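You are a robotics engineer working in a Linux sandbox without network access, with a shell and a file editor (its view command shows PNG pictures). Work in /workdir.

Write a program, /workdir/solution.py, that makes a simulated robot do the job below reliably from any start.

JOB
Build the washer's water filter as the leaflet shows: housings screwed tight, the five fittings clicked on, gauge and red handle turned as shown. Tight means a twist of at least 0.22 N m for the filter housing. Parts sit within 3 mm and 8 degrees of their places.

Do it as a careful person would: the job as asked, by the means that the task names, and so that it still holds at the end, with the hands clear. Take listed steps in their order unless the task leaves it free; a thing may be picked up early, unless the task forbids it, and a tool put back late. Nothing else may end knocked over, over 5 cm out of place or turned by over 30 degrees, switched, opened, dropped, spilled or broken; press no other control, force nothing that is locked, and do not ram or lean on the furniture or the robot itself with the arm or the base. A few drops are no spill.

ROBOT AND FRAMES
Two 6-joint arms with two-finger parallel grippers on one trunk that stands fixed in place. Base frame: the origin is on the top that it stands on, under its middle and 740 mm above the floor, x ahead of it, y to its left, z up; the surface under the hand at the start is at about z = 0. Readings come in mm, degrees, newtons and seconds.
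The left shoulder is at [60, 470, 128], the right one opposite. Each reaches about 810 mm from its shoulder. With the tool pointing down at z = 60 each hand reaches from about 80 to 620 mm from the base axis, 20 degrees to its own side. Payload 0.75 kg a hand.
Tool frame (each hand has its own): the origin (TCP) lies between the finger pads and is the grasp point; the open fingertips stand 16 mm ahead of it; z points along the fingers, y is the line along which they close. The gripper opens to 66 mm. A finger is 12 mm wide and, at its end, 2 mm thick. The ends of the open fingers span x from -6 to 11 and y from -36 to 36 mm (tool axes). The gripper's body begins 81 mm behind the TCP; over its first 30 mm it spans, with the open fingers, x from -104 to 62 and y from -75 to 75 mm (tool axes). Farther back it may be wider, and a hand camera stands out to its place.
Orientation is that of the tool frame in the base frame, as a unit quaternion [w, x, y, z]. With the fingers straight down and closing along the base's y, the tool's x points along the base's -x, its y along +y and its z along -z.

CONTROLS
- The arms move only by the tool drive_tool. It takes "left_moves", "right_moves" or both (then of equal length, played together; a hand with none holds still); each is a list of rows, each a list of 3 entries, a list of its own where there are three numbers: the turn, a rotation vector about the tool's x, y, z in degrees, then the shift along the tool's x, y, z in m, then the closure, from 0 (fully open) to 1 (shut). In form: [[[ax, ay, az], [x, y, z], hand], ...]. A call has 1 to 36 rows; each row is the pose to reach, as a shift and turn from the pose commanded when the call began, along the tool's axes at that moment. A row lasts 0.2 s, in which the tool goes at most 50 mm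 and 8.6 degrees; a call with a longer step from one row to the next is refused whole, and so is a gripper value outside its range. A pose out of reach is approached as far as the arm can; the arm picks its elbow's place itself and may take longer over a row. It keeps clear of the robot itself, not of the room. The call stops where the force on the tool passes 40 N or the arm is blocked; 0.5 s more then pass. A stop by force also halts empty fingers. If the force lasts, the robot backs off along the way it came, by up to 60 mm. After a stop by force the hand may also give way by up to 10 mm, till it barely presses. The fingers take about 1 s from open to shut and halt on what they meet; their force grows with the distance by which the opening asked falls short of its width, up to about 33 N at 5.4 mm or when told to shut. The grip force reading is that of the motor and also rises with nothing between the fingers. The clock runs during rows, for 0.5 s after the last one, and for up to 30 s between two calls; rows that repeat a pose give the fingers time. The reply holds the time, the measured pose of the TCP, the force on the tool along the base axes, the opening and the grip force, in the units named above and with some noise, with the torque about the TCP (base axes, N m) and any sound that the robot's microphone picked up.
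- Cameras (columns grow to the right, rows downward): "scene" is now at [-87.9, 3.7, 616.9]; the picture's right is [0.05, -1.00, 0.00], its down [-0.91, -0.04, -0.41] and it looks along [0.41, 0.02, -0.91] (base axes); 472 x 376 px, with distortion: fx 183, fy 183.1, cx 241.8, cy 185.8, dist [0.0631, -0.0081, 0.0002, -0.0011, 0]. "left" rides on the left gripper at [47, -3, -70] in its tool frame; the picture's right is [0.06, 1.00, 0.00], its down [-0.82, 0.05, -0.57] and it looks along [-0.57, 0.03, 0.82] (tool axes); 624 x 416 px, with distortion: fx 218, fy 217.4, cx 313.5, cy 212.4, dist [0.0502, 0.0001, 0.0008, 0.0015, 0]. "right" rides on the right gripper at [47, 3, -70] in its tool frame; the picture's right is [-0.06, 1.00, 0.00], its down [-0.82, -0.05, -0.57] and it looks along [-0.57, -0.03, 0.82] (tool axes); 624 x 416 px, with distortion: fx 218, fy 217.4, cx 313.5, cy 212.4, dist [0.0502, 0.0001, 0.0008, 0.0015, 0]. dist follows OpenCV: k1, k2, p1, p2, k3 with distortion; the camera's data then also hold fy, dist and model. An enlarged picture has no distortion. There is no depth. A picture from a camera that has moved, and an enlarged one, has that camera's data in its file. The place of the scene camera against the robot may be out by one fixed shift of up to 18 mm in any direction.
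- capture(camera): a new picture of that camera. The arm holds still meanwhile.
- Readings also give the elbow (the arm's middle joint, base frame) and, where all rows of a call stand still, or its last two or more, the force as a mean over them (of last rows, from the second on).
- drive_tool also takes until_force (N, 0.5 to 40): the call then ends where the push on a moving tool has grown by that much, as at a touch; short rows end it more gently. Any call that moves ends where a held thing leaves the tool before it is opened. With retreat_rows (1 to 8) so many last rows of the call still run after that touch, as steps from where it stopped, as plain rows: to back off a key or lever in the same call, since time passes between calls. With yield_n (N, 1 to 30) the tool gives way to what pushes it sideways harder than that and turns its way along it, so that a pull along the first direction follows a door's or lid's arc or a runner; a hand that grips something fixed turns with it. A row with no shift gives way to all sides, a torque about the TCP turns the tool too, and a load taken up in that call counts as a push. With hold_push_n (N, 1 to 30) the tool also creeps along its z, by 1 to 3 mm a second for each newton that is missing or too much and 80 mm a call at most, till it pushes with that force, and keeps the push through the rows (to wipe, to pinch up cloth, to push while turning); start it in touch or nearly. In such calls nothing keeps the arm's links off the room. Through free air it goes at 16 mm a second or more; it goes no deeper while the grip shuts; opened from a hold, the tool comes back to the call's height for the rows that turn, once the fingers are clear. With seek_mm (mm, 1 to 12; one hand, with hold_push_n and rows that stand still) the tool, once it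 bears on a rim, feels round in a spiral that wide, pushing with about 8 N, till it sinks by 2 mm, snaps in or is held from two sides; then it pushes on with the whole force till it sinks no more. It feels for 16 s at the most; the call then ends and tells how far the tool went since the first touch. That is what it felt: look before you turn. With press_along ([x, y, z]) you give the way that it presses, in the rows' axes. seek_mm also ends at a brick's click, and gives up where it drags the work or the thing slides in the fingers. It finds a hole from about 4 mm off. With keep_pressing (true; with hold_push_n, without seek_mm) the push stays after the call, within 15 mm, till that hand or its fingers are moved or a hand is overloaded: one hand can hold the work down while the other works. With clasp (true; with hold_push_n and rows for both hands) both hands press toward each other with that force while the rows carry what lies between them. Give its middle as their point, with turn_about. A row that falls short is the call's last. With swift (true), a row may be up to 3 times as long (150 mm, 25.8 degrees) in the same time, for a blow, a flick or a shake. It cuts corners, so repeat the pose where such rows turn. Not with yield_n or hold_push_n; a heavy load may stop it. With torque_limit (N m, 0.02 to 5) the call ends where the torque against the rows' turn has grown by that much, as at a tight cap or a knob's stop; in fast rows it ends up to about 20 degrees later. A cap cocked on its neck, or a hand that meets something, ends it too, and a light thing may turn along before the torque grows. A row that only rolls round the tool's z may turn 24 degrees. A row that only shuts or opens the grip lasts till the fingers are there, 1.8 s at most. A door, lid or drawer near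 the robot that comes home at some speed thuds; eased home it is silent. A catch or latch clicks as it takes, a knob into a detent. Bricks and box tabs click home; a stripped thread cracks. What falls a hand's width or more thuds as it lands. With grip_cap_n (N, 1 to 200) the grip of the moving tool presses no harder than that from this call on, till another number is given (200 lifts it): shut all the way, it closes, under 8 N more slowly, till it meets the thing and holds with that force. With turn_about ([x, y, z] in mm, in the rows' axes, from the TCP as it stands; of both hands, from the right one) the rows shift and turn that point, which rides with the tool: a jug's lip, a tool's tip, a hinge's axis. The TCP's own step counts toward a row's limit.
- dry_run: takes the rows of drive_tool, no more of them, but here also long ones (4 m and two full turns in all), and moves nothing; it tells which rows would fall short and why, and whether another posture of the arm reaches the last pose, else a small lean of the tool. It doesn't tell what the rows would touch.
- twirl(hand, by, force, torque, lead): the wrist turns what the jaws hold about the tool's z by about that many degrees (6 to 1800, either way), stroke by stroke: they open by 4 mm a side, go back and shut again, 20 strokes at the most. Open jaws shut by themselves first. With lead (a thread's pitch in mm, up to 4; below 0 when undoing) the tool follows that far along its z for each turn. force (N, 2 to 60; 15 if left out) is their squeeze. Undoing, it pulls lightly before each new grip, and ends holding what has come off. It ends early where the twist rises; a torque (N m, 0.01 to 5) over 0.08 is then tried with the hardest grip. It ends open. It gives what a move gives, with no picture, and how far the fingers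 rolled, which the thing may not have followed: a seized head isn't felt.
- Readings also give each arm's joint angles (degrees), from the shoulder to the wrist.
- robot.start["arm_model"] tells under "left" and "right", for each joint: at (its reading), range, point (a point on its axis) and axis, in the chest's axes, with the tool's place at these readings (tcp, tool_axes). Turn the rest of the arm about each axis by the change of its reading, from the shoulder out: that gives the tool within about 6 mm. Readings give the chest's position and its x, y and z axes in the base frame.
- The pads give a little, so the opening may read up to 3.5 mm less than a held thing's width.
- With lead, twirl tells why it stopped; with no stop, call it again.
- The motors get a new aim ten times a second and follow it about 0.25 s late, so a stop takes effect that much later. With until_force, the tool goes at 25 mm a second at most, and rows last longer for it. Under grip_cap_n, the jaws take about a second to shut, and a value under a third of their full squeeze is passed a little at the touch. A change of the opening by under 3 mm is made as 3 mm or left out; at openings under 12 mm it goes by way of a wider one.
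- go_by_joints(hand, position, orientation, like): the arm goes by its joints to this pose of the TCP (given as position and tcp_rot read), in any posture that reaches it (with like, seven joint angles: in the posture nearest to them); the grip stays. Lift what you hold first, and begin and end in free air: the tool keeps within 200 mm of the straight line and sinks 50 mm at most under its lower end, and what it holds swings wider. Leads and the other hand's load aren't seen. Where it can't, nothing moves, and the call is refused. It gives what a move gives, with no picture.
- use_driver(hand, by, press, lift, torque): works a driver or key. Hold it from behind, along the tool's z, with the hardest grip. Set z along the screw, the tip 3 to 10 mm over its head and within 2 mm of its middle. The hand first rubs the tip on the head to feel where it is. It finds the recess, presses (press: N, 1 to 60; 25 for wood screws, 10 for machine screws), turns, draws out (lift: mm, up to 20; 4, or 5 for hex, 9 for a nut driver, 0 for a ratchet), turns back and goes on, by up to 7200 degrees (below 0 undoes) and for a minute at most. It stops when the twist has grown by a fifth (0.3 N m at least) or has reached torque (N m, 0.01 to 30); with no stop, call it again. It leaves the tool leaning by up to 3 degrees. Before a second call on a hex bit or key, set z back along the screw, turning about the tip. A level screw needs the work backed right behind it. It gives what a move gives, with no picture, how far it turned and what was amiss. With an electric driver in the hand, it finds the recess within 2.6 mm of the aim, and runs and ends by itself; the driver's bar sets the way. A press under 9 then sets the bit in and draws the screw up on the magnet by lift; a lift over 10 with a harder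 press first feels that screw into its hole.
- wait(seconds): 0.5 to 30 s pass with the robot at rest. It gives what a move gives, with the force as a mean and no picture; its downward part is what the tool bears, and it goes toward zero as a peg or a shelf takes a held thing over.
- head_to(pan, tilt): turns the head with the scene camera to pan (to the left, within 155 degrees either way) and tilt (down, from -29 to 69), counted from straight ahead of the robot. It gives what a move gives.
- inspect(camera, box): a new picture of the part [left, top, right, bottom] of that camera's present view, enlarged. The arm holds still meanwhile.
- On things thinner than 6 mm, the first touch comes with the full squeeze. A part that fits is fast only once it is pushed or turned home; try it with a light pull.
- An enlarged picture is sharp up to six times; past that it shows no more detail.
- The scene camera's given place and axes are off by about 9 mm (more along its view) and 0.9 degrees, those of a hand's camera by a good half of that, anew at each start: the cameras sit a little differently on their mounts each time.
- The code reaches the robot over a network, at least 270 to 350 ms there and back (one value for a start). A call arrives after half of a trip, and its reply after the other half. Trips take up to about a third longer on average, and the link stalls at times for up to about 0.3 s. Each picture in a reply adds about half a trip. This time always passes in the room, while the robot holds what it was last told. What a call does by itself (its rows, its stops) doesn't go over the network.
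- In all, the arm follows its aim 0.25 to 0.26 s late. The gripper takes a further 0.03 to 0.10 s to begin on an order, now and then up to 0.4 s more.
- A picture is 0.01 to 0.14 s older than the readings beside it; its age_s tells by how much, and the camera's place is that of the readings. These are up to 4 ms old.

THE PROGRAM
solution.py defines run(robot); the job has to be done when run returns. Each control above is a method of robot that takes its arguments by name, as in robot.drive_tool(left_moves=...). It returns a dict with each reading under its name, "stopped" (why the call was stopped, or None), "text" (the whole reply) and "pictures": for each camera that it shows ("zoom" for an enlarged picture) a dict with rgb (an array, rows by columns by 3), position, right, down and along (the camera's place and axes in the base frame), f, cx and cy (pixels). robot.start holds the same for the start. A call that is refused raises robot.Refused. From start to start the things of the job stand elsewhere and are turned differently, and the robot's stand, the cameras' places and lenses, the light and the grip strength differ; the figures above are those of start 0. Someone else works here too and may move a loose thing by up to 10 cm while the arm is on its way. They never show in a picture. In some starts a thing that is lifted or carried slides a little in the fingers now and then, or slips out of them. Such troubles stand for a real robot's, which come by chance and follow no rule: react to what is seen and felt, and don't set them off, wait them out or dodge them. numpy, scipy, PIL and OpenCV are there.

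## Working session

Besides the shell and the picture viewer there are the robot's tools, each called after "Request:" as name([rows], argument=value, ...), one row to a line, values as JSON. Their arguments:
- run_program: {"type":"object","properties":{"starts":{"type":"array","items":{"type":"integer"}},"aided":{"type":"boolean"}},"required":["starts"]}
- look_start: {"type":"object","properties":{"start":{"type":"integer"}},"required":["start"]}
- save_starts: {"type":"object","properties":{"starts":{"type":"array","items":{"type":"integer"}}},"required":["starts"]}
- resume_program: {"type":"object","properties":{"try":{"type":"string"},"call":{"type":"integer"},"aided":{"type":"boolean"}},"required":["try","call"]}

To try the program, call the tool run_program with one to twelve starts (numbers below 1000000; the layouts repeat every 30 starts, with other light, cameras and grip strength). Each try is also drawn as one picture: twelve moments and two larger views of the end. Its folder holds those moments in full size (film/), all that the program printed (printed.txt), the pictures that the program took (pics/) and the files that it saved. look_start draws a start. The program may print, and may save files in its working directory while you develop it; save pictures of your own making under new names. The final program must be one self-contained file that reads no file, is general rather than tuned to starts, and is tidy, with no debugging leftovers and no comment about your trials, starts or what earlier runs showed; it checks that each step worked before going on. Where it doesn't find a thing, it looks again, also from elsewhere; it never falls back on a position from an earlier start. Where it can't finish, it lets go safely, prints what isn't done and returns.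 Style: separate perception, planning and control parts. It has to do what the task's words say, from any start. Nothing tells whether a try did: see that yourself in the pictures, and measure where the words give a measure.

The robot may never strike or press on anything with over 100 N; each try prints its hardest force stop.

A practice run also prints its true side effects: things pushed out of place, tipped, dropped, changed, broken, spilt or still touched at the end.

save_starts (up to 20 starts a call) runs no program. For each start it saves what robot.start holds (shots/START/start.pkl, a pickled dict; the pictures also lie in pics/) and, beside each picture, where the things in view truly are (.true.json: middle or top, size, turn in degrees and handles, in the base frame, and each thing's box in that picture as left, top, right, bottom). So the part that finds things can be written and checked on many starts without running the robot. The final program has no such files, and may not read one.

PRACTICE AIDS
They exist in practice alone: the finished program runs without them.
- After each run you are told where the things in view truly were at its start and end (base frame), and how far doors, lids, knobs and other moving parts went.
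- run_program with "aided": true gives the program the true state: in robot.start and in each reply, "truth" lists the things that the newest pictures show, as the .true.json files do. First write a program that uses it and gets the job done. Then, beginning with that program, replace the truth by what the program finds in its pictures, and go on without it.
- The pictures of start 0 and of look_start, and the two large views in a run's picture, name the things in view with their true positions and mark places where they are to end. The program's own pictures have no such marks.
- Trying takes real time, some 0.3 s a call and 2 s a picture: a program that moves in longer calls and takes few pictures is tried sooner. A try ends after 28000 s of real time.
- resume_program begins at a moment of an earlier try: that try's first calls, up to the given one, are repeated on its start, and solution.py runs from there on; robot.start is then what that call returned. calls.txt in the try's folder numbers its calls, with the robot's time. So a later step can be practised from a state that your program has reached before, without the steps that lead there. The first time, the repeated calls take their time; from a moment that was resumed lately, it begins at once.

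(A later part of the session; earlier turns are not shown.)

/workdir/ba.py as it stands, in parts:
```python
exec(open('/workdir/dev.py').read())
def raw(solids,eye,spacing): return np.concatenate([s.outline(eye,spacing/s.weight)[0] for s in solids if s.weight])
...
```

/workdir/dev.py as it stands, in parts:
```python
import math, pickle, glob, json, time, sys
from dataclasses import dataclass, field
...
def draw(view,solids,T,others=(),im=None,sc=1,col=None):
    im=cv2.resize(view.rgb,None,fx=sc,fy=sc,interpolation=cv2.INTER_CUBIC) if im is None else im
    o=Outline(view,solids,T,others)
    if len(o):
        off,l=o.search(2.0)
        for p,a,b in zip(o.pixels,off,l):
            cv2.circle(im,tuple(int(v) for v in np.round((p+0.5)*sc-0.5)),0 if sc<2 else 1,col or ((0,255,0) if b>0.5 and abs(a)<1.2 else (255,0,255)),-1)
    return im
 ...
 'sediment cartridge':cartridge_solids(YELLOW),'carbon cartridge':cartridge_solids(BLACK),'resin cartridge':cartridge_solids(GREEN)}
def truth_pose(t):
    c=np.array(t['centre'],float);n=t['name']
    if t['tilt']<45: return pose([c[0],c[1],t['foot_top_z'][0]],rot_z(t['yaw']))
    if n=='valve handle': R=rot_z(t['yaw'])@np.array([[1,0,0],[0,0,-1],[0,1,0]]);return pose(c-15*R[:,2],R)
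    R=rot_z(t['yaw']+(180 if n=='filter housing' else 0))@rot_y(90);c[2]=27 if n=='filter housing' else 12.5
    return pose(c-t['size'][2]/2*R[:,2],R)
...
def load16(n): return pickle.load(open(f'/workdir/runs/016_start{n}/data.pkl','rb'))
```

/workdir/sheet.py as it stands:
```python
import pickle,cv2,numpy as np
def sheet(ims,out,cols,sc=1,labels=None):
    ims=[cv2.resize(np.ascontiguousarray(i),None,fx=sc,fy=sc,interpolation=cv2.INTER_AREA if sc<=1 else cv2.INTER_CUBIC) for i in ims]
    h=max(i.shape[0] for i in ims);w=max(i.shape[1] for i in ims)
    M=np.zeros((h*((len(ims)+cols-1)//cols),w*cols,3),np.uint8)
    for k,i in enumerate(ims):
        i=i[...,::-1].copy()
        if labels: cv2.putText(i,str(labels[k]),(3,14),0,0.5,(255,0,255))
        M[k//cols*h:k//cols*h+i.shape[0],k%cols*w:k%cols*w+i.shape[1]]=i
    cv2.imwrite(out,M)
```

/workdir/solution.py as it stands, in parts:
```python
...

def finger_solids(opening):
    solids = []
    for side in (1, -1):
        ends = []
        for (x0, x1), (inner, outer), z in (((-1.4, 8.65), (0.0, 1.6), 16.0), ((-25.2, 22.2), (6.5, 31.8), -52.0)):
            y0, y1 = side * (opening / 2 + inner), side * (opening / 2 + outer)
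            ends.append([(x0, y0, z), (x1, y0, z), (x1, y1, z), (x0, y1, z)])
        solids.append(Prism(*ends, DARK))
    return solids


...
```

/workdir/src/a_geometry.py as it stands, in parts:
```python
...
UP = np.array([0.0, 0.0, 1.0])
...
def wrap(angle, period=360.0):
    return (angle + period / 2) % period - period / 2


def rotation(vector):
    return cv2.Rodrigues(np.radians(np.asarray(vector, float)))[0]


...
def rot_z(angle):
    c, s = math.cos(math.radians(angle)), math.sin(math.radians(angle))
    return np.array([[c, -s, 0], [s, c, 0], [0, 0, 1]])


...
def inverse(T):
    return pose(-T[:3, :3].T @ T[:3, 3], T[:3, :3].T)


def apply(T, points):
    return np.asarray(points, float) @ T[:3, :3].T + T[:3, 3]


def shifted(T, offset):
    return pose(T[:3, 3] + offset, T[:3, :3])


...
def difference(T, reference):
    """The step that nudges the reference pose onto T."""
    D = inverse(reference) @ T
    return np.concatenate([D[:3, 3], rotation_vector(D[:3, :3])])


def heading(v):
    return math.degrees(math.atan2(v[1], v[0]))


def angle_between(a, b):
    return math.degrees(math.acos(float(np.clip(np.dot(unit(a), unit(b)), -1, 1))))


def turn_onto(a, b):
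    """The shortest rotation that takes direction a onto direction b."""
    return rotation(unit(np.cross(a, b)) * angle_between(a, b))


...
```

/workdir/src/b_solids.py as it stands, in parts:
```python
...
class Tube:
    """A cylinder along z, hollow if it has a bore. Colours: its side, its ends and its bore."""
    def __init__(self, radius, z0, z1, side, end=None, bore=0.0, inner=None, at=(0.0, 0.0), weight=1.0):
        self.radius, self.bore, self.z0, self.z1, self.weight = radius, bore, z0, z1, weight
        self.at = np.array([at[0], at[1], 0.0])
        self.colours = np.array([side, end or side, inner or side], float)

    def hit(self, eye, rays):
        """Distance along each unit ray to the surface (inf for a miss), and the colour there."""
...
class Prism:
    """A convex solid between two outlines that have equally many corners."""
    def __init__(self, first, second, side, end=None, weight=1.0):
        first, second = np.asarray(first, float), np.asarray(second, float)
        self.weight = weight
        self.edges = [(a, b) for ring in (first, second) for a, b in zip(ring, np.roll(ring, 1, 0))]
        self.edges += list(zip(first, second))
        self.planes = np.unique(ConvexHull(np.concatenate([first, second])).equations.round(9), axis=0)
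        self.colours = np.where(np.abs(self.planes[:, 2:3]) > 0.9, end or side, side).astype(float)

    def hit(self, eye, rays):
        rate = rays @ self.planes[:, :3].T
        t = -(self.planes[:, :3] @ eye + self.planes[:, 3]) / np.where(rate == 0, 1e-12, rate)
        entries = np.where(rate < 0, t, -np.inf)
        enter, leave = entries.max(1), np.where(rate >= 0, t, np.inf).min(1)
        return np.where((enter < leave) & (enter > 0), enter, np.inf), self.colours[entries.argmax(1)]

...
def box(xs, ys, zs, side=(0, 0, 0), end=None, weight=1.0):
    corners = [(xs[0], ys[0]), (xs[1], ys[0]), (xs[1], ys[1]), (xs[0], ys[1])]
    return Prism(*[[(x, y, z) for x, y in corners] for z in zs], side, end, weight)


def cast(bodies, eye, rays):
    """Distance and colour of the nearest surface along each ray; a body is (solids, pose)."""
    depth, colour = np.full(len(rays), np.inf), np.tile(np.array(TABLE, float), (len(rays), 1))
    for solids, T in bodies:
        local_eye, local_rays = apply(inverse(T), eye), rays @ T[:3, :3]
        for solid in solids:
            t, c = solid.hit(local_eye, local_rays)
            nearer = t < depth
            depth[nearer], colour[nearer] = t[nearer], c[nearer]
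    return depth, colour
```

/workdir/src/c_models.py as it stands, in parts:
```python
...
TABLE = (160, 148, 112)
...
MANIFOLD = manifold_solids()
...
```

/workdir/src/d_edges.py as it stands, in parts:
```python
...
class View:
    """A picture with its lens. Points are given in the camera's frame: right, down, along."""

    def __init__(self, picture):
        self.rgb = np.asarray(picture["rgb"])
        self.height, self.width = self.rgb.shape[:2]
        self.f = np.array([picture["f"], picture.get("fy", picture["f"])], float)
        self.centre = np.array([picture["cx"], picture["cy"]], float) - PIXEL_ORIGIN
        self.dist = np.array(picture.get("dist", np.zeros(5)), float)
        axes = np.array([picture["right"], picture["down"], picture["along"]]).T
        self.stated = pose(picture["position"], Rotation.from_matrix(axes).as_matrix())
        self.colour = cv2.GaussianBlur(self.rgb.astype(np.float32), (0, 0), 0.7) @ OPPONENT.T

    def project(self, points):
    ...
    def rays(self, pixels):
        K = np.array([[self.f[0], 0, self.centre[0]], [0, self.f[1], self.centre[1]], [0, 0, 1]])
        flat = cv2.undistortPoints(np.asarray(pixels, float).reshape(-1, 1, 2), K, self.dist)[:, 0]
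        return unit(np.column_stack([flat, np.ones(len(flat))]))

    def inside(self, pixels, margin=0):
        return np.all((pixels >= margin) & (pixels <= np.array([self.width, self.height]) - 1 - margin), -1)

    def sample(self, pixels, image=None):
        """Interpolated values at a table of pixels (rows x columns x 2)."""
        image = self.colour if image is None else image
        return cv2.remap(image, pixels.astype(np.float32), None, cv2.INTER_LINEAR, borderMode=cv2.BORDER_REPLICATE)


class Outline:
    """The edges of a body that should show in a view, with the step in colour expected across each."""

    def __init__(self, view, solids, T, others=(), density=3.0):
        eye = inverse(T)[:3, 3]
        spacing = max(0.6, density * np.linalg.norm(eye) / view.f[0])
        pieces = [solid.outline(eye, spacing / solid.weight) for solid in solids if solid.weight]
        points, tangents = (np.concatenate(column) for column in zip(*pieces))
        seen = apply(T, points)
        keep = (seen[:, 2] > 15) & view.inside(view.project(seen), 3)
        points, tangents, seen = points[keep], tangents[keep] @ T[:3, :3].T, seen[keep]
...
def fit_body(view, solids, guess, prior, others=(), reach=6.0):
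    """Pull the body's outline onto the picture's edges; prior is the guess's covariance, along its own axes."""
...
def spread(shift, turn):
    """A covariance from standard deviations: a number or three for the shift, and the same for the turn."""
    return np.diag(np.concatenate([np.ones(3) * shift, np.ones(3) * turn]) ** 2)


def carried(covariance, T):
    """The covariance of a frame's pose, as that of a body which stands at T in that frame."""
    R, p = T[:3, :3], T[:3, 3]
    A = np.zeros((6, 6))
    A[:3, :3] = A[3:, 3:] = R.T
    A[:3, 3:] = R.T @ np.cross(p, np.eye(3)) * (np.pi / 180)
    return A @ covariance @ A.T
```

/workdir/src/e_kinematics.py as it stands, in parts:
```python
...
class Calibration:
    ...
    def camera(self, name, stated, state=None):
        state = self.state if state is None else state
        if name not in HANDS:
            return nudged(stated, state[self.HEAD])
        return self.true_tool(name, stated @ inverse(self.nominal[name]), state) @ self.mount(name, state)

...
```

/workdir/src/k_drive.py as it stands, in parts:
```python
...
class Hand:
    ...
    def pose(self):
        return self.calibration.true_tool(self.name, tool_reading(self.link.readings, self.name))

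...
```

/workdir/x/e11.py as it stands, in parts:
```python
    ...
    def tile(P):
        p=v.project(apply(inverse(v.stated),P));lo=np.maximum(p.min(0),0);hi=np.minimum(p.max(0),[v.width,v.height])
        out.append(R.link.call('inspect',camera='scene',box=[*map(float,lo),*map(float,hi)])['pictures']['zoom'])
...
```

View /workdir/v/a.png

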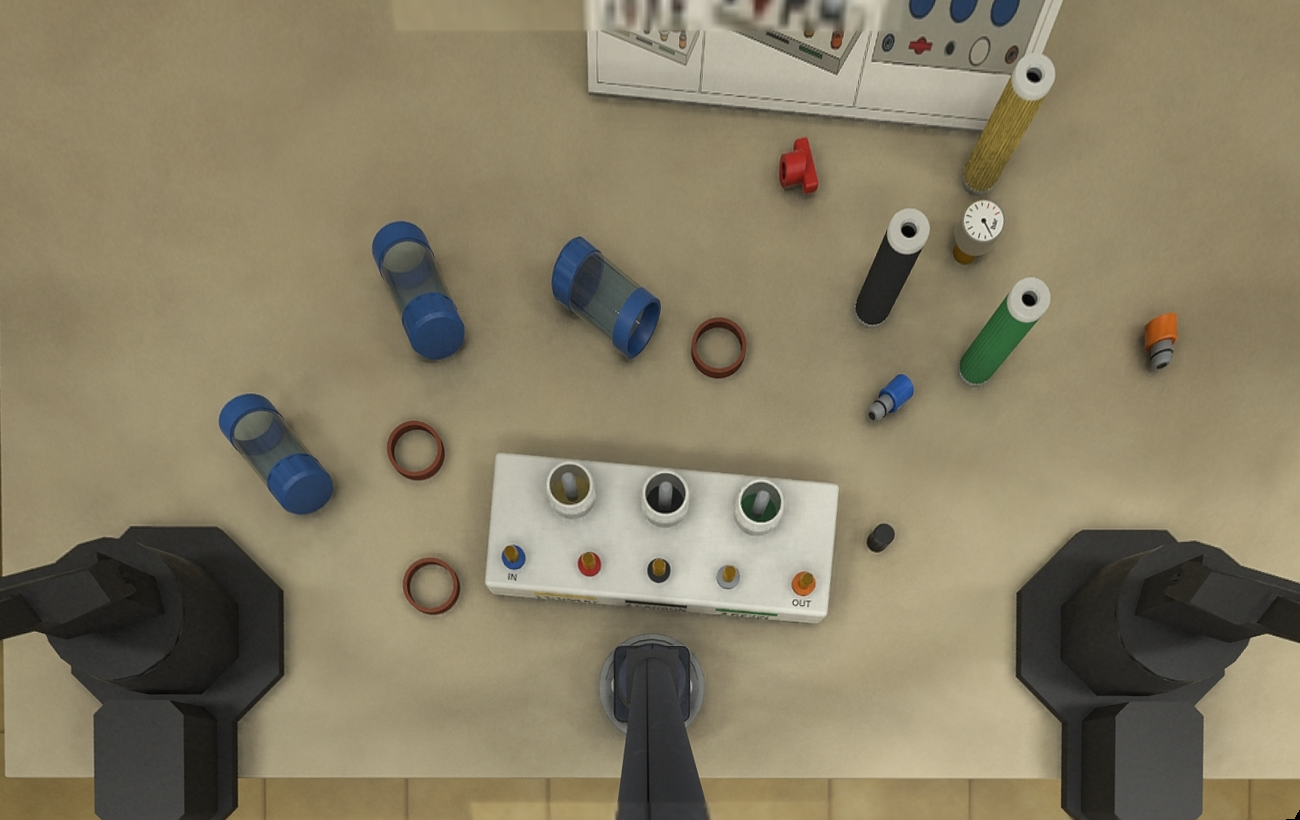

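```bash
cd /workdir && cp -r src src_old && python3 - <<'E'
import re
s=open('src/b_solids.py').read()
s=s.replace('''        self.colours = np.array([side, end or side, inner or side], float)
''','''        self.colours = np.array([side, end or side, inner or side], float)
        self.middle, self.extent = self.at + UP * (z0 + z1) / 2, math.hypot(radius, (z1 - z0) / 2)
''')
s=s.replace('''        self.planes = np.unique(ConvexHull(np.concatenate([first, second])).equations.round(9), axis=0)
''','''        corners = np.concatenate([first, second])
        self.middle = corners.mean(0)
        self.extent = np.linalg.norm(corners - self.middle, axis=1).max()
        self.planes = np.unique(ConvexHull(corners).equations.round(9), axis=0)
''')
s=s[:s.index('def cast(')]+'''def cast(bodies, eye, rays):
    """Distance and colour of the nearest surface along each ray; a body is (solids, pose)."""
    depth, colour = np.full(len(rays), np.inf), np.tile(np.array(TABLE, float), (len(rays), 1))
    for solids, T in bodies:
        local_eye = apply(inverse(T), eye)
        for solid in solids:
            towards = solid.middle - local_eye
            tangent = towards @ towards - solid.extent ** 2
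            near = np.flatnonzero(rays @ (T[:3, :3] @ towards) > (math.sqrt(tangent) if tangent > 0 else -np.inf))
            if len(near):
                t, c = solid.hit(local_eye, rays[near] @ T[:3, :3])
                nearer = t < depth[near]
                depth[near[nearer]], colour[near[nearer]] = t[nearer], c[nearer]
    return depth, colour
'''
open('src/b_solids.py','w').write(s)
E
cat > t3.py <<'E'
from dev import *
ims=[]
for n in (1,4,8,12,16,19):
    p,t,r=load16(n);v=View(p[0]);L=[x for x in t if 'leaflet' in x['name']][0];M=pose(L['centre'],rot_z(L['yaw']))
    m=[x for x in t if 'manifold' in x['name']][0]
    f=fit_body(v,MANIFOLD,inverse(v.stated)@truth_pose(m),spread(15,2),reach=12);cam=truth_pose(m)@inverse(f.pose)
    im=cv2.resize(v.rgb,None,fx=3,fy=3,interpolation=cv2.INTER_CUBIC)
    for b,col in((96,(255,0,0)),(0,(0,255,0))):
        P=v.project(apply(inverse(v.stated)@M,[(-210,-96,-133),(210,-96,-133),(210,b,132),(-210,b,132)]))
        cv2.polylines(im,[((P+.5)*3).astype(np.int32)],True,col,1)
    ims.append(im[:520,300:1150])
sheet(ims,'v/a.png',2)
E
python3 t3.py
```

```text
(no output)
```

View /workdir/v/a.png

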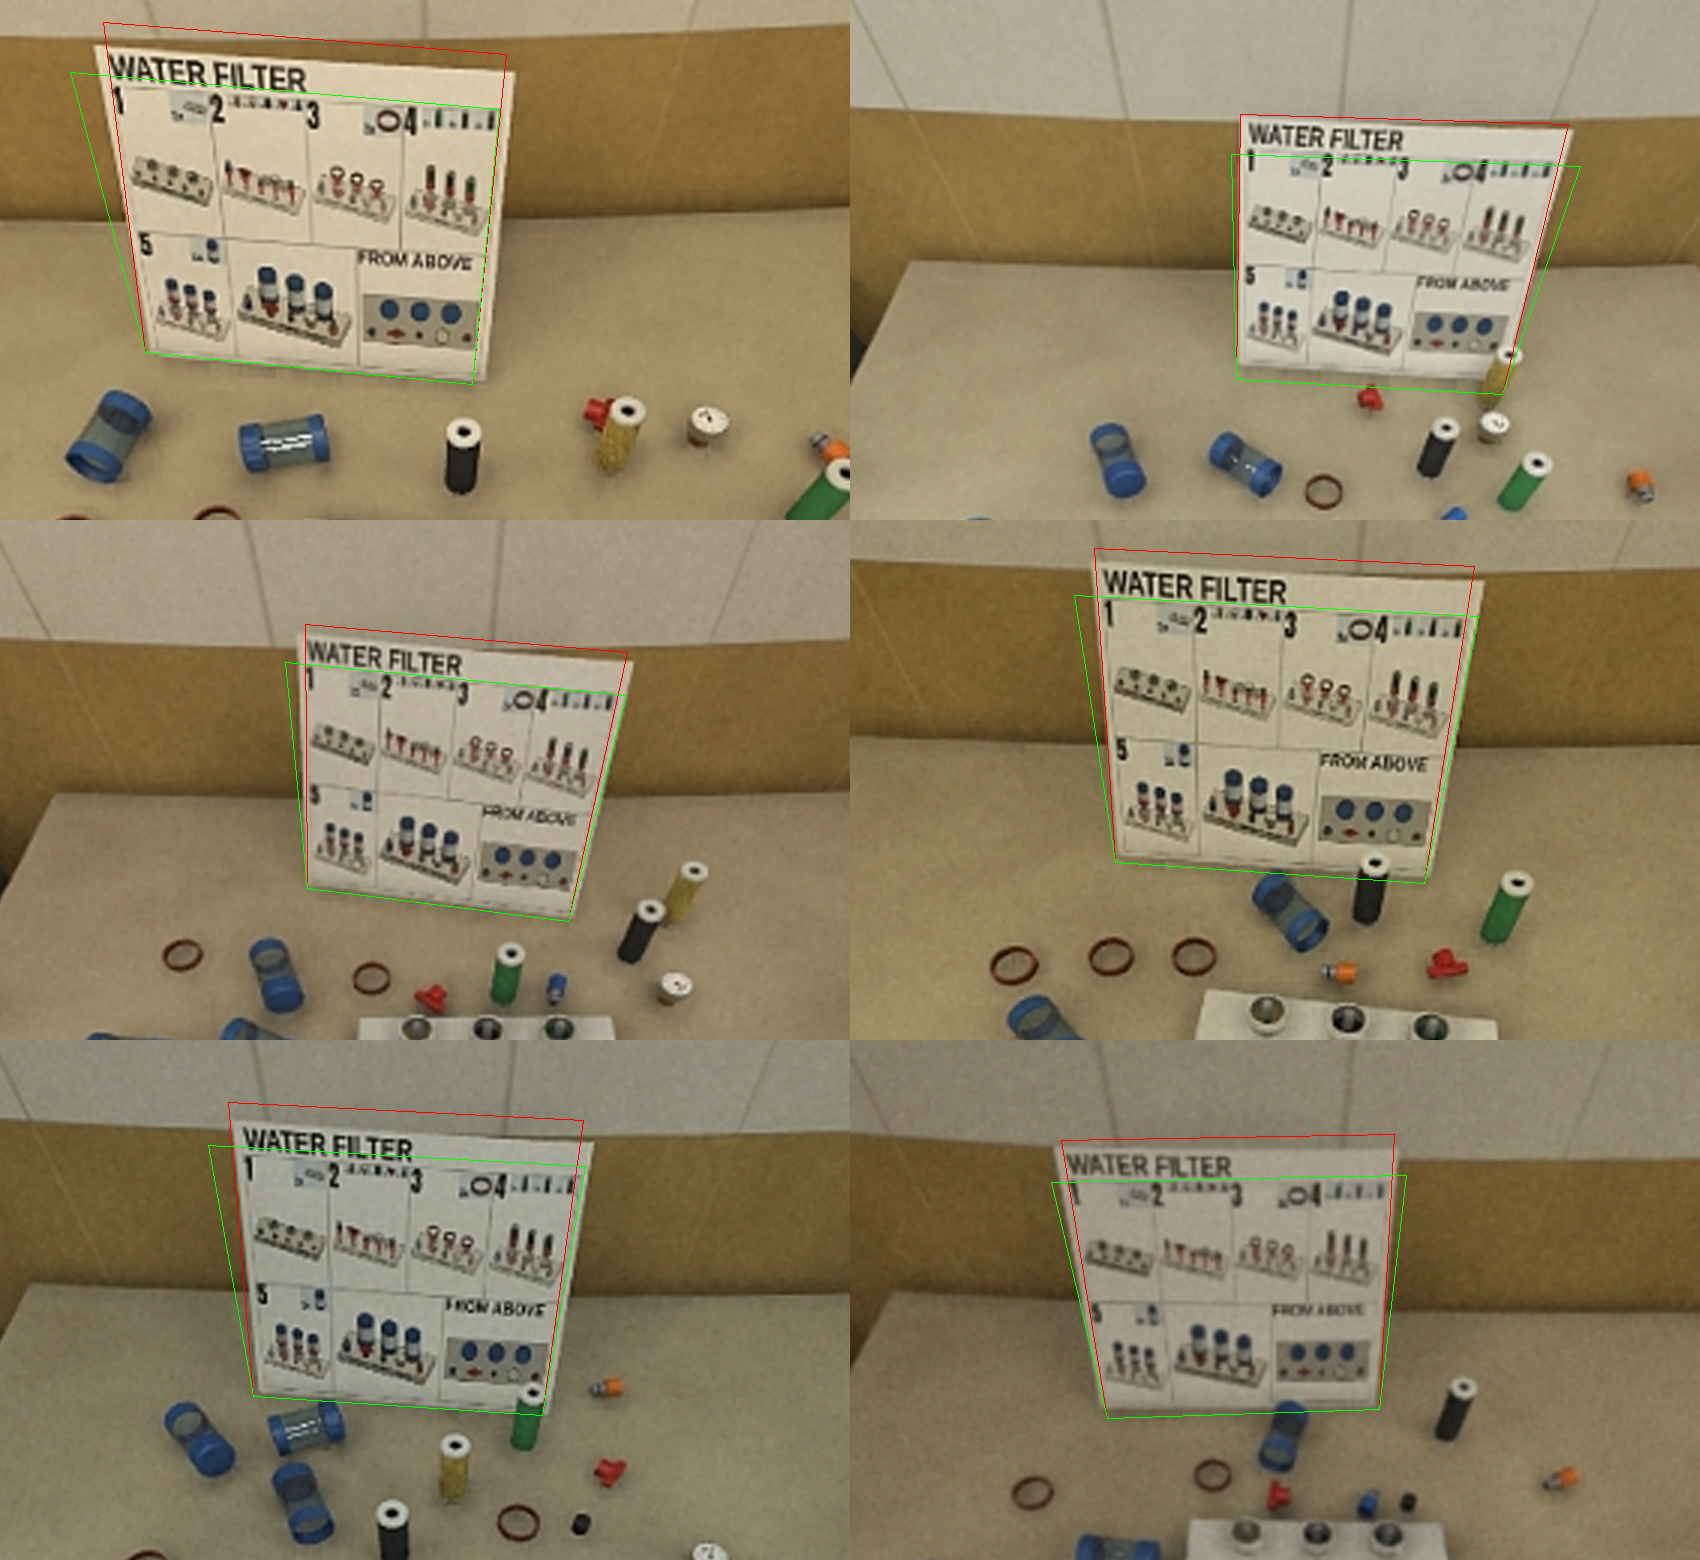

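```bash
cd /workdir && cat > src/c_models.py <<'E'
# ======================================================================================
# Models of the things (z runs from a part's mouth to its top) and of the robot
# ======================================================================================

TABLE, WHITE, GREY, DARK = (160, 148, 112), (185, 185, 165), (104, 104, 96), (42, 40, 34)
BLUE, NAVY, CLEAR, GREEN = (41, 74, 126), (42, 66, 98), (88, 93, 82), (42, 84, 43)
ORANGE, RED, RUBBER = (178, 93, 30), (136, 36, 26), (97, 52, 36)
YELLOW, BRASS, BLACK = (113, 96, 43), (115, 82, 20), (34, 34, 30)

PLATE_TOP, DISC_TOP, PEG_TOP, CUP_TOP, PIN_TOP = 34.0, 38.5, 50.7, 55.7, 66.0
PEGS = [(x, -36.0) for x in (-138.0, -66.0, 0.0, 66.0, 138.0)]
CUPS = [(x, 28.0) for x in (-88.0, 0.0, 88.0)]
OPEN_WIDTH, FINGERTIP = 66.0, 16.0


def shade(colour, share):
    return tuple(share * c for c in colour)


def manifold_solids():
    solids = [box((-164.6, 164.6), (-63.7, 63.7), (0.0, PLATE_TOP - 2), (122, 116, 92), WHITE, weight=0.3)]
    for at, floor in zip(CUPS, ((95, 85, 40), (30, 30, 27), (28, 55, 28))):
        solids += [Tube(22.0, PLATE_TOP - 2, CUP_TOP, shade(WHITE, 0.9), WHITE, 18.4, (75, 72, 58), at),
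                   Tube(18.4, PLATE_TOP, PLATE_TOP + 1, floor, at=at, weight=0),
                   Tube(6.1, PLATE_TOP, PIN_TOP, (97, 97, 87), (130, 130, 122), at=at)]
    for at, disc in zip(PEGS, (BLUE, RED, BLACK, (125, 125, 118), ORANGE)):
        solids += [Tube(10.95, PLATE_TOP, DISC_TOP, disc, shade(disc, 1.15), at=at),
                   Tube(5.9, DISC_TOP, PEG_TOP, BRASS, shade(BRASS, 1.25), at=at)]
    return solids


def coupling_solids(colour):
    return [Tube(12.5, 0, 22.3, colour, shade(colour, 0.75), 6.2, shade(colour, 0.35)),
            Tube(7.75, 22.3, 41.8, GREY), Tube(8.8, 31.5, 33.8, BLACK)]


def cartridge_solids(colour):
    return [Tube(17.5, 0, 4, shade(WHITE, 0.5), WHITE, 6.6, BLACK), Tube(17.4, 4, 88, colour, BLACK),
            Tube(17.5, 88, 92, shade(WHITE, 0.75), WHITE, 6.6, BLACK)]


@dataclass(frozen=True, eq=False)
class Kind:
    """A sort of thing: how it looks, how it is gripped from above and how it goes home."""
    name: str
    solids: list
    key: tuple              # the colour by which it is looked for
    radius: float
    height: float
    grip: float = 0.0       # the TCP's height over the mouth
    width: float = 0.0      # between the fingers
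    entry: float = 0.0      # the mouth's height where it first meets its seat
    home: float = 0.0       # the mouth's height when it is home
    press: float = 0.0      # the opening with which the fingertips press on its top


def coupling(name, colour):
    return Kind(name, coupling_solids(colour), colour, 12.5, 41.8, 21.0, 25.0, PEG_TOP, DISC_TOP, 8.0)


def cartridge(name, colour):
    return Kind(name, cartridge_solids(colour), colour, 17.5, 92.0, 80.0, 35.0, PIN_TOP, PLATE_TOP + 1, 22.0)


MANIFOLD = Kind("manifold", manifold_solids(), WHITE, 165.0, PIN_TOP)
LEAFLET = Kind("leaflet", [Prism(*[[(x, -96, 0), (x, 96, 0), (x, 54, 262)] for x in (-210, 210)], shade(WHITE, 0.9))],
               WHITE, 210.0, 262.0)
INLET, OUTLET = coupling("inlet coupling", BLUE), coupling("outlet coupling", ORANGE)
HANDLE = Kind("valve handle", [Tube(12.0, 0, 19.4, RED, shade(RED, 0.8), 6.6, shade(RED, 0.35)),
                               box((-23.7, 23.7), (-4.2, 4.2), (17.6, 29.9), RED)],
              RED, 12.0, 29.9, 36.0, 9.0, PEG_TOP, DISC_TOP, 0.0)
CAP = Kind("bleed cap", [Tube(10.5, 0, 18.7, BLACK, shade(BLACK, 1.4))], DARK, 10.5, 18.7, 20.0, 21.0, PEG_TOP, DISC_TOP, 0.0)
GAUGE = Kind("pressure gauge", [Tube(12.3, 0, 19.2, shade(BRASS, 0.8)), Tube(20.5, 19.2, 34.2, (105, 98, 75), (125, 122, 105)),
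                                Tube(18.9, 33.2, 34.3, shade(WHITE, 1.08))],
             WHITE, 20.5, 34.3, 34.0, 41.0, PEG_TOP, DISC_TOP, 0.0)
COLLAR = Kind("collar", [Tube(27.0, 0, 8.7, shade(RUBBER, 0.6), RUBBER, 22.9, shade(RUBBER, 0.55))],
              shade(RUBBER, 0.8), 27.0, 8.7, 20.0, 4.0, CUP_TOP, PLATE_TOP, 48.0)
SEDIMENT, CARBON, RESIN = map(cartridge, ("sediment cartridge", "carbon cartridge", "resin cartridge"), (YELLOW, BLACK, GREEN))
HOUSING = Kind("housing", [Tube(27.0, 0, 15.8, NAVY, NAVY, 23.7, shade(NAVY, 0.7)), Tube(26.0, 15.8, 70.1, CLEAR, bore=24.0),
                           Tube(27.0, 70.1, 89.3, NAVY), Tube(24.5, 89.3, 92.0, NAVY)],
               NAVY, 27.0, 92.0, 86.0, 54.0, PLATE_TOP + 93, PLATE_TOP + 9)


def finger_solids(opening):
    solids = []
    for side in (1, -1):
        ends = []
        for (x0, x1), (inner, outer), z in (((-1.4, 8.65), (0.0, 1.6), FINGERTIP), ((-25.2, 22.2), (6.5, 31.8), -52.0)):
            y0, y1 = side * (opening / 2 + inner), side * (opening / 2 + outer)
            ends.append([(x0, y0, z), (x1, y0, z), (x1, y1, z), (x0, y1, z)])
        solids.append(Prism(*ends, DARK))
    return solids


def rod(start, end, radius):
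    """A dark round bar between two points, as a body."""
    way = np.subtract(end, start)
    return [Tube(radius, 0, np.linalg.norm(way), DARK)], pose(start, turn_onto(UP, way + [1e-3, 0, 0]))


def stand_bodies(shoulders):
    """The camera's pole and the feet of the arms."""
    bodies = [rod((0, 0, 0), (0, 0, 60), 55), rod((0, 0, 50), (-170, 0, 560), 28)]
    for x, y, z in shoulders:
        bodies += [rod((x, y, 0), (x, y, 22), 112), rod((x, y, 0), (x, y, z + 30), 75),
                   ([box((-220, -60), (-65, 65), (0, 80), DARK)], pose((x, y, 0)))]
    return bodies
E
python3 - <<'E'
s=open('/workdir/src/d_edges.py').read()
s=s.replace('''    def __init__(self, picture):
        self.rgb = np.asarray(picture["rgb"])
''','''    def __init__(self, picture, balance=1.0):
        self.rgb = np.asarray(picture["rgb"], np.float32) * np.float32(balance)
''').replace("cv2.GaussianBlur(self.rgb.astype(np.float32), (0, 0), 0.7)","cv2.GaussianBlur(self.rgb, (0, 0), 0.7)")
s=s.replace('''

class Outline:''','''

def white_balance(view):
    """The gains that give the table, which fills most of the working area, its usual colour."""
    spots = np.stack(np.meshgrid(np.arange(50, 500, 8), np.arange(-550, 550, 8), 0), -1).reshape(-1, 3)
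    seen = apply(inverse(view.stated), spots)
    pixels = view.project(seen)
    colours = view.sample(pixels[view.inside(pixels) & (seen[:, 2] > 0)][None], view.rgb)[0]
    bright = colours[colours[:, 0] > np.percentile(colours[:, 0], 25)]
    return np.array(TABLE) / np.median(bright, 0)


def overhead(views):
    """Views from one place, joined into that of a camera which looks straight down: a pixel is a millimetre."""
    eye = views[0].stated[:3, 3]
    picture = dict(rgb=np.zeros((860, 1300, 3)), f=eye[2], cx=650 - eye[1], cy=780 - eye[0], position=eye,
                   right=[0, -1, 0], down=[-1, 0, 0], along=[0, 0, -1])
    blank = View(picture)
    rays = blank.rays(np.stack(np.meshgrid(np.arange(blank.width), np.arange(blank.height)), -1)) @ blank.stated[:3, :3].T
    total, weights = 0.0, 1e-9
    for view in views:
        pixels = view.project(rays @ view.stated[:3, :3]).reshape(blank.height, blank.width, 2)
        inset = np.minimum(pixels, [view.width - 1, view.height - 1] - pixels).min(-1, keepdims=True)
        weight = np.maximum(inset, 0) ** 2 * (view.f[0] / 500) ** 8
        total, weights = total + weight * view.sample(pixels, view.rgb), weights + weight
    return View(dict(picture, rgb=total / weights))


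class Outline:''',1)
open('/workdir/src/d_edges.py','w').write(s)
E
cat > src/f_finder.py <<'E'
# ======================================================================================
# Perception: finding things by the colours that nothing known explains
# ======================================================================================

UPRIGHT, LYING, INVERTED = "upright", "lying", "inverted"


def posture_of(T):
    return UPRIGHT if T[2, 2] > 0.7 else INVERTED if T[2, 2] < -0.7 else LYING


def resting(kind, posture, spot, yaw):
    """The pose of a thing that rests in this posture with its middle over the spot."""
    R = rot_z(yaw) @ rotation([{UPRIGHT: 0, LYING: 90, INVERTED: 180}[posture], 0, 0])
    middle = spot + UP * (kind.radius if posture == LYING else kind.height / 2)
    return pose(middle - R[:, 2] * kind.height / 2, R)


def middle_of(kind, T):
    return T[:3, 3] + T[:3, 2] * kind.height / 2


def stances(kind):
    """The postures and headings in which a thing is looked for."""
    if kind is MANIFOLD:
        return [(UPRIGHT, yaw) for yaw in range(0, 360, 6)]
    if kind is LEAFLET:
        return [(UPRIGHT, yaw) for yaw in range(-130, -49, 5)]
    turns = range(0, 180, 20) if kind is HANDLE else [0]
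    ends = [UPRIGHT] if kind in REVERSIBLE else [UPRIGHT, INVERTED]
    return [(end, yaw) for end in ends for yaw in turns] + [(LYING, yaw) for yaw in range(0, 180 * len(ends), 15)]


def tint(rgb):
    v = np.log(np.asarray(rgb, np.float32) + 10)
    return np.stack([v[..., 0] - v[..., 1], v[..., 2] - v[..., 1], v.mean(-1)], -1)


def resemblance(a, b, hue=0.2, light=0.5):
    return np.exp(-0.5 * np.sum(((a - b) / np.float32([hue, hue, light])) ** 2, -1))


@dataclass
class Find:
    """A thing's pose in the base frame, the area and share of it that show its colours, and the share of edges."""
    pose: np.ndarray
    area: float
    share: float
    score: float = 0.0

    def merit(self):
        return self.area * self.score


class Scan:
    """A view at half size, with a map of how strange each pixel is, given the table and the known bodies."""

    def __init__(self, view, camera, bodies, shunned):
        self.view, self.camera, self.eye = view, camera, camera[:3, 3]
        self.tints = tint(cv2.resize(view.rgb, (view.width // 2, view.height // 2), interpolation=cv2.INTER_AREA))
        self.shape = self.tints.shape[:2]
        grid = np.stack(np.meshgrid(np.arange(self.shape[1]), np.arange(self.shape[0])), -1)
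        self.rays = (view.rays(2 * grid + 0.5) @ camera[:3, :3].T).reshape(*self.shape, 3)
        self.strange = 1 - resemblance(self.tints, tint(TABLE), 0.06, 0.45)
        self.depth, self.bodies, self.gains = np.full(self.shape, np.inf), [], {}
        self.explain(shunned)
        self.open = cv2.dilate(np.isfinite(self.depth).astype(np.uint8), np.ones((9, 9))) == 0
        self.explain(bodies)

    def explain(self, bodies):
        depth, colour = cast(bodies, self.eye, self.rays.reshape(-1, 3))
        depth, tints = depth.reshape(self.shape), tint(colour).reshape(self.tints.shape)
        rows, columns = np.nonzero(depth < self.depth)
        for down, right in itertools.product((-2, 0, 2), repeat=2):
            at = np.clip(rows + down, 0, self.shape[0] - 1), np.clip(columns + right, 0, self.shape[1] - 1)
            self.strange[at] = np.minimum(self.strange[at], 1 - resemblance(self.tints[at], tints[rows, columns], 0.25, 0.6))
        self.depth, self.gains = np.minimum(self.depth, depth), {}
        self.bodies += [(solids, inverse(self.camera) @ T) for solids, T in bodies]

    def gain(self, colour):
        """For each pixel, how much it speaks for a surface of this colour."""
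        colour = tuple(colour)
        if colour not in self.gains:
            against = np.where(np.isfinite(self.depth), 0.2, 0.6)
            self.gains[colour] = self.strange * (1.1 * resemblance(self.tints, tint(colour)) - 0.1) - against * (1 - self.strange)
        return self.gains[colour]

    def pixel(self, points):
        return (self.view.project(apply(inverse(self.camera), points)) - 0.5) / 2

    def ground(self, pixel, height):
        """The point at this height that shows at the pixel."""
        ray = self.camera[:3, :3] @ self.view.rays(2 * np.asarray(pixel) + 0.5)[0]
        return self.eye + ray * (height - self.eye[2]) / min(ray[2], -0.05)

    def match(self, kind, T, reach=0.0):
        """Slide a thing over its support by up to reach, to where it explains the most."""
        middle = middle_of(kind, T)
        scale = self.view.f[0] / 2 / max((middle - self.eye) @ self.camera[:3, 2], 20)
        corners = self.pixel(apply(T, np.concatenate([solid.corners for solid in kind.solids])))
        low, high = np.maximum(corners.min(0), 0).astype(int), np.minimum(corners.max(0) + 2, self.shape[::-1]).astype(int)
        stride = max(1, int(math.sqrt(np.prod(np.maximum(high - low, 0)) / 900)))
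        rows, columns = np.mgrid[low[1]:max(high[1], low[1]):stride, low[0]:max(high[0], low[0]):stride].reshape(2, -1)
        depth, colour = cast([(kind.solids, T)], self.eye, self.rays[rows, columns])
        step = max(1, round(reach * scale / 10))
        line = np.arange(-int(reach * scale / step), int(reach * scale / step) + 1) * step
        shifts = np.stack(np.meshgrid(line, line), -1).reshape(-1, 2)
        total, shown = np.zeros(len(shifts)), np.zeros(len(shifts))
        for c in np.unique(colour[np.isfinite(depth)], axis=0):
            own = np.isfinite(depth) & np.all(colour == c, 1)
            r, k = rows[own, None] + shifts[:, 1], columns[own, None] + shifts[:, 0]
            at = np.clip(r, 0, self.shape[0] - 1), np.clip(k, 0, self.shape[1] - 1)
            seen = (r == at[0]) & (k == at[1]) & (self.depth[at] > depth[own, None])
            total, shown = total + np.sum(self.gain(c)[at] * seen, 0), shown + seen.sum(0)
        best = total.argmax()
        moved = self.ground(self.pixel(middle) + shifts[best], middle[2]) - middle if reach else 0.0
        return Find(shifted(T, moved), total[best] * (stride / scale) ** 2, total[best] / max(shown[best], 1))

    def seeds(self, kind, count):
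        """The middles of the largest patches that have the kind's key colour."""
        mask = (self.gain(kind.key) > 0.45) & self.open
        _, _, stats, middles = cv2.connectedComponentsWithStats(cv2.morphologyEx(mask.astype(np.uint8), cv2.MORPH_OPEN, np.ones((2, 2))))
        order = 1 + np.argsort(-stats[1:, cv2.CC_STAT_AREA])
        return [middles[i] for i in order[:count] if stats[i, cv2.CC_STAT_AREA] >= 8]

    def refine(self, kind, T, shift=5.0, turn=8.0):
        """Fit a resting thing's edges, beginning at this pose."""
        middle = middle_of(kind, T)
        pixels = shift * self.view.f[0] / np.linalg.norm(middle - self.eye)
        prior = carried(spread((shift, shift, 1.5), (0.5, 0.5, turn)), inverse(pose(middle)) @ T)
        if kind is HANDLE and posture_of(T) == LYING:
            prior[5, 5] += 8.0 ** 2
        fit = fit_body(self.view, kind.solids, inverse(self.camera) @ T, prior, self.bodies, max(4.0, 1.3 * pixels))
        find = self.match(kind, self.camera @ fit.pose)
        find.score = fit.score if fit.edges >= 8 else 0.0
        return find

    def search(self, kind, floor, count=4):
        """Likely poses of things of this kind, the best first; floor gives the support's height at a spot."""
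        finds = []
        for seed in self.seeds(kind, count):
            rough = []
            for posture, yaw in stances(kind):
                lift = middle_of(kind, resting(kind, posture, np.zeros(3), yaw))[2]
                level = floor(self.ground(seed, PLATE_TOP + lift))
                spot = self.ground(seed, level + lift) - UP * lift
                rough.append(self.match(kind, resting(kind, posture, spot, yaw), 0.5 * max(kind.height, kind.radius) + 4))
            rough.sort(key=lambda find: -find.area)
            tried = []
            for find in rough:
                if find.share > 0.2 and find.area > 0.7 * rough[0].area and len(tried) < 4 and all(
                        np.linalg.norm(difference(find.pose, T)[3:]) > 35 for T in tried):
                    tried.append(find.pose)
                    near = self.match(kind, find.pose, 0.1 * max(kind.height, kind.radius) + 2)
                    finds.append(self.refine(kind, near.pose))
        return sorted(finds, key=lambda find: -find.merit())
E
python3 - <<'E'
s=open('/workdir/src/b_solids.py').read()
s=s.replace('''        self.middle, self.extent = self.at + UP * (z0 + z1) / 2, math.hypot(radius, (z1 - z0) / 2)
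''','''        self.corners = self.at + list(itertools.product((-radius, radius), (-radius, radius), (z0, z1)))
        self.middle, self.extent = self.corners.mean(0), math.hypot(radius, (z1 - z0) / 2)
''')
s=s.replace('''        corners = np.concatenate([first, second])
        self.middle = corners.mean(0)
        self.extent = np.linalg.norm(corners - self.middle, axis=1).max()
        self.planes = np.unique(ConvexHull(corners).equations.round(9), axis=0)
''','''        self.corners = np.concatenate([first, second])
        self.middle = self.corners.mean(0)
        self.extent = np.linalg.norm(self.corners - self.middle, axis=1).max()
        self.planes = np.unique(ConvexHull(self.corners).equations.round(9), axis=0)
''')
open('/workdir/src/b_solids.py','w').write(s)
s=open('/workdir/src/c_models.py').read()
s=s.replace('''

def finger_solids''','''REVERSIBLE = (COLLAR, SEDIMENT, CARBON, RESIN)


def finger_solids''',1)
open('/workdir/src/c_models.py','w').write(s)
s=open('/workdir/dev.py').read()
s=s.replace("import math,","import itertools, math,")
a=s.index("SOL={");b=s.index("def truth_pose")
s=s[:a]+'''KIND={'filter manifold':MANIFOLD,'sealing collar':COLLAR,'filter housing':HOUSING,'valve handle':HANDLE,'bleed cap':CAP,'pressure gauge':GAUGE,'inlet coupling':INLET,'outlet coupling':OUTLET,
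 'sediment cartridge':SEDIMENT,'carbon cartridge':CARBON,'resin cartridge':RESIN,'filter leaflet':LEAFLET}
def u8(a): return np.clip(a,0,255).astype(np.uint8)
'''+s[b:]
s=s.replace("im=cv2.resize(view.rgb,None","im=cv2.resize(u8(view.rgb),None")
open('/workdir/dev.py','w').write(s)
E
cat > t4.py <<'E'
from dev import *
def survey(n,show=False):
    p,t,r=load16(n);g=white_balance(View(p[0]));m=overhead([View(q,g) for q in p[:9]])
    robot=stand_bodies([(60,470,128),(60,-470,128)])+[rod((60,s*470,128),(-30,s*450,430),60) for s in(1,-1)]
    t0=time.time();S=Scan(m,m.stated,[],robot);im=u8(m.rgb).copy();out=[]
    for k in(MANIFOLD,LEAFLET):
        F=S.search(k,lambda s:0,2);f=F[0];tt=[x for x in t if KIND[x['name']] is k][0]
        print(n,k.name,[(round(f.area),round(f.share,2),round(f.score,2)) for f in F[:3]],(f.pose[:3,3]-truth_pose(tt)[:3,3]),round(wrap(heading(f.pose[:,0])-tt['yaw']),1))
        draw(m,k.solids,inverse(m.stated)@f.pose,im=im);out.append(f.pose)
        S.explain([(k.solids,f.pose)])
    M=truth_pose(t[0]);f=fit_body(m,MANIFOLD.solids,inverse(m.stated)@out[0],spread(3,0.7));cam=M@inverse(f.pose)
    S=Scan(m,cam,[(MANIFOLD.solids,M)],robot+[(LEAFLET.solids,cam@inverse(m.stated)@out[1])])
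    for k in(SEDIMENT,CARBON,RESIN,HOUSING,HOUSING,HOUSING,COLLAR,COLLAR,COLLAR,GAUGE,HANDLE,OUTLET,INLET,CAP):
        F=S.search(k,lambda s:0,3)
        if not F: print('   ',k.name,'NONE');continue
        f=F[0];T=min((truth_pose(x) for x in t if KIND[x['name']] is k),key=lambda T:np.linalg.norm(middle_of(k,T)-middle_of(k,f.pose)))
        e=middle_of(k,f.pose)-middle_of(k,T);a=angle_between(T[:3,2],f.pose[:3,2]);bad=np.linalg.norm(e)>8 or a>10
        rest=[(round(g.area),round(g.share,2),round(g.score,2)) for g in F[1:] if np.linalg.norm(middle_of(k,g.pose)-middle_of(k,f.pose))>40][:1] if k not in(HOUSING,COLLAR) else ''
        if bad or show or f.share<0.4 or f.score<0.5 or rest: print('   ',k.name,'BAD' if bad else '',(round(f.area),round(f.share,2),round(f.score,2)),e,round(a),rest)
        draw(m,k.solids,inverse(cam)@f.pose,im=im);S.explain([(k.solids,f.pose)])
    print('   time',round(time.time()-t0,1))
    sheet([im,np.dstack([u8(cv2.resize(S.strange,None,fx=2,fy=2)*255)]*3)],'v/a.png',1)
for n in sys.argv[1:]: survey(int(n),len(sys.argv)==2)
E
python3 t4.py 4
```

```text
4 manifold [(38349, np.float64(0.85), 0.88), (30989, np.float64(0.69), 0.17), (28997, np.float64(0.55), 0.13)] [25.55 -1.52 -2.54] -0.2
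4 leaflet [(28934, np.float64(0.46), 0.09), (24197, np.float64(0.41), 0.0)] [-5.39  0.62 -0.31] 3.4
    sediment cartridge  (2830, np.float64(0.58), 0.67) [ 5.91 -2.57 -0.48] 1 [(378, np.float64(0.49), 0.95)]
    carbon cartridge  (3500, np.float64(0.89), 0.89) [ 3.69 -1.12 -0.57] 1 []
    resin cartridge  (3272, np.float64(0.82), 0.81) [ 2.46 -1.27 -0.21] 1 []
    housing  (4884, np.float64(0.73), 0.71) [0.71 1.36 0.79] 0 
    housing  (5082, np.float64(0.74), 0.65) [2.28 1.39 0.86] 1 
    housing  (4732, np.float64(0.69), 0.62) [2.4  0.54 0.41] 0 
    collar  (973, np.float64(0.76), 0.91) [2.5  0.36 1.23] 1 
    collar  (942, np.float64(0.79), 0.92) [0.84 0.42 1.01] 1 
    collar  (724, np.float64(0.69), 0.91) [ 0.33 -0.02  0.41] 0 
    pressure gauge  (1324, np.float64(0.59), 0.54) [ 4.19 -1.67  0.36] 0 []
    valve handle  (845, np.float64(0.58), 0.7) [ 5.9  -0.46 -0.65] 1 []
    outlet coupling  (908, np.float64(0.63), 0.64) [ 3.24 -2.46 -0.25] 1 []
    inlet coupling  (847, np.float64(0.71), 0.73) [ 2.09 -1.27 -0.09] 1 []
    bleed cap  (446, np.float64(0.81), 1.0) [ 1.32 -0.65 -0.54] 0 []
   time 5.4
```

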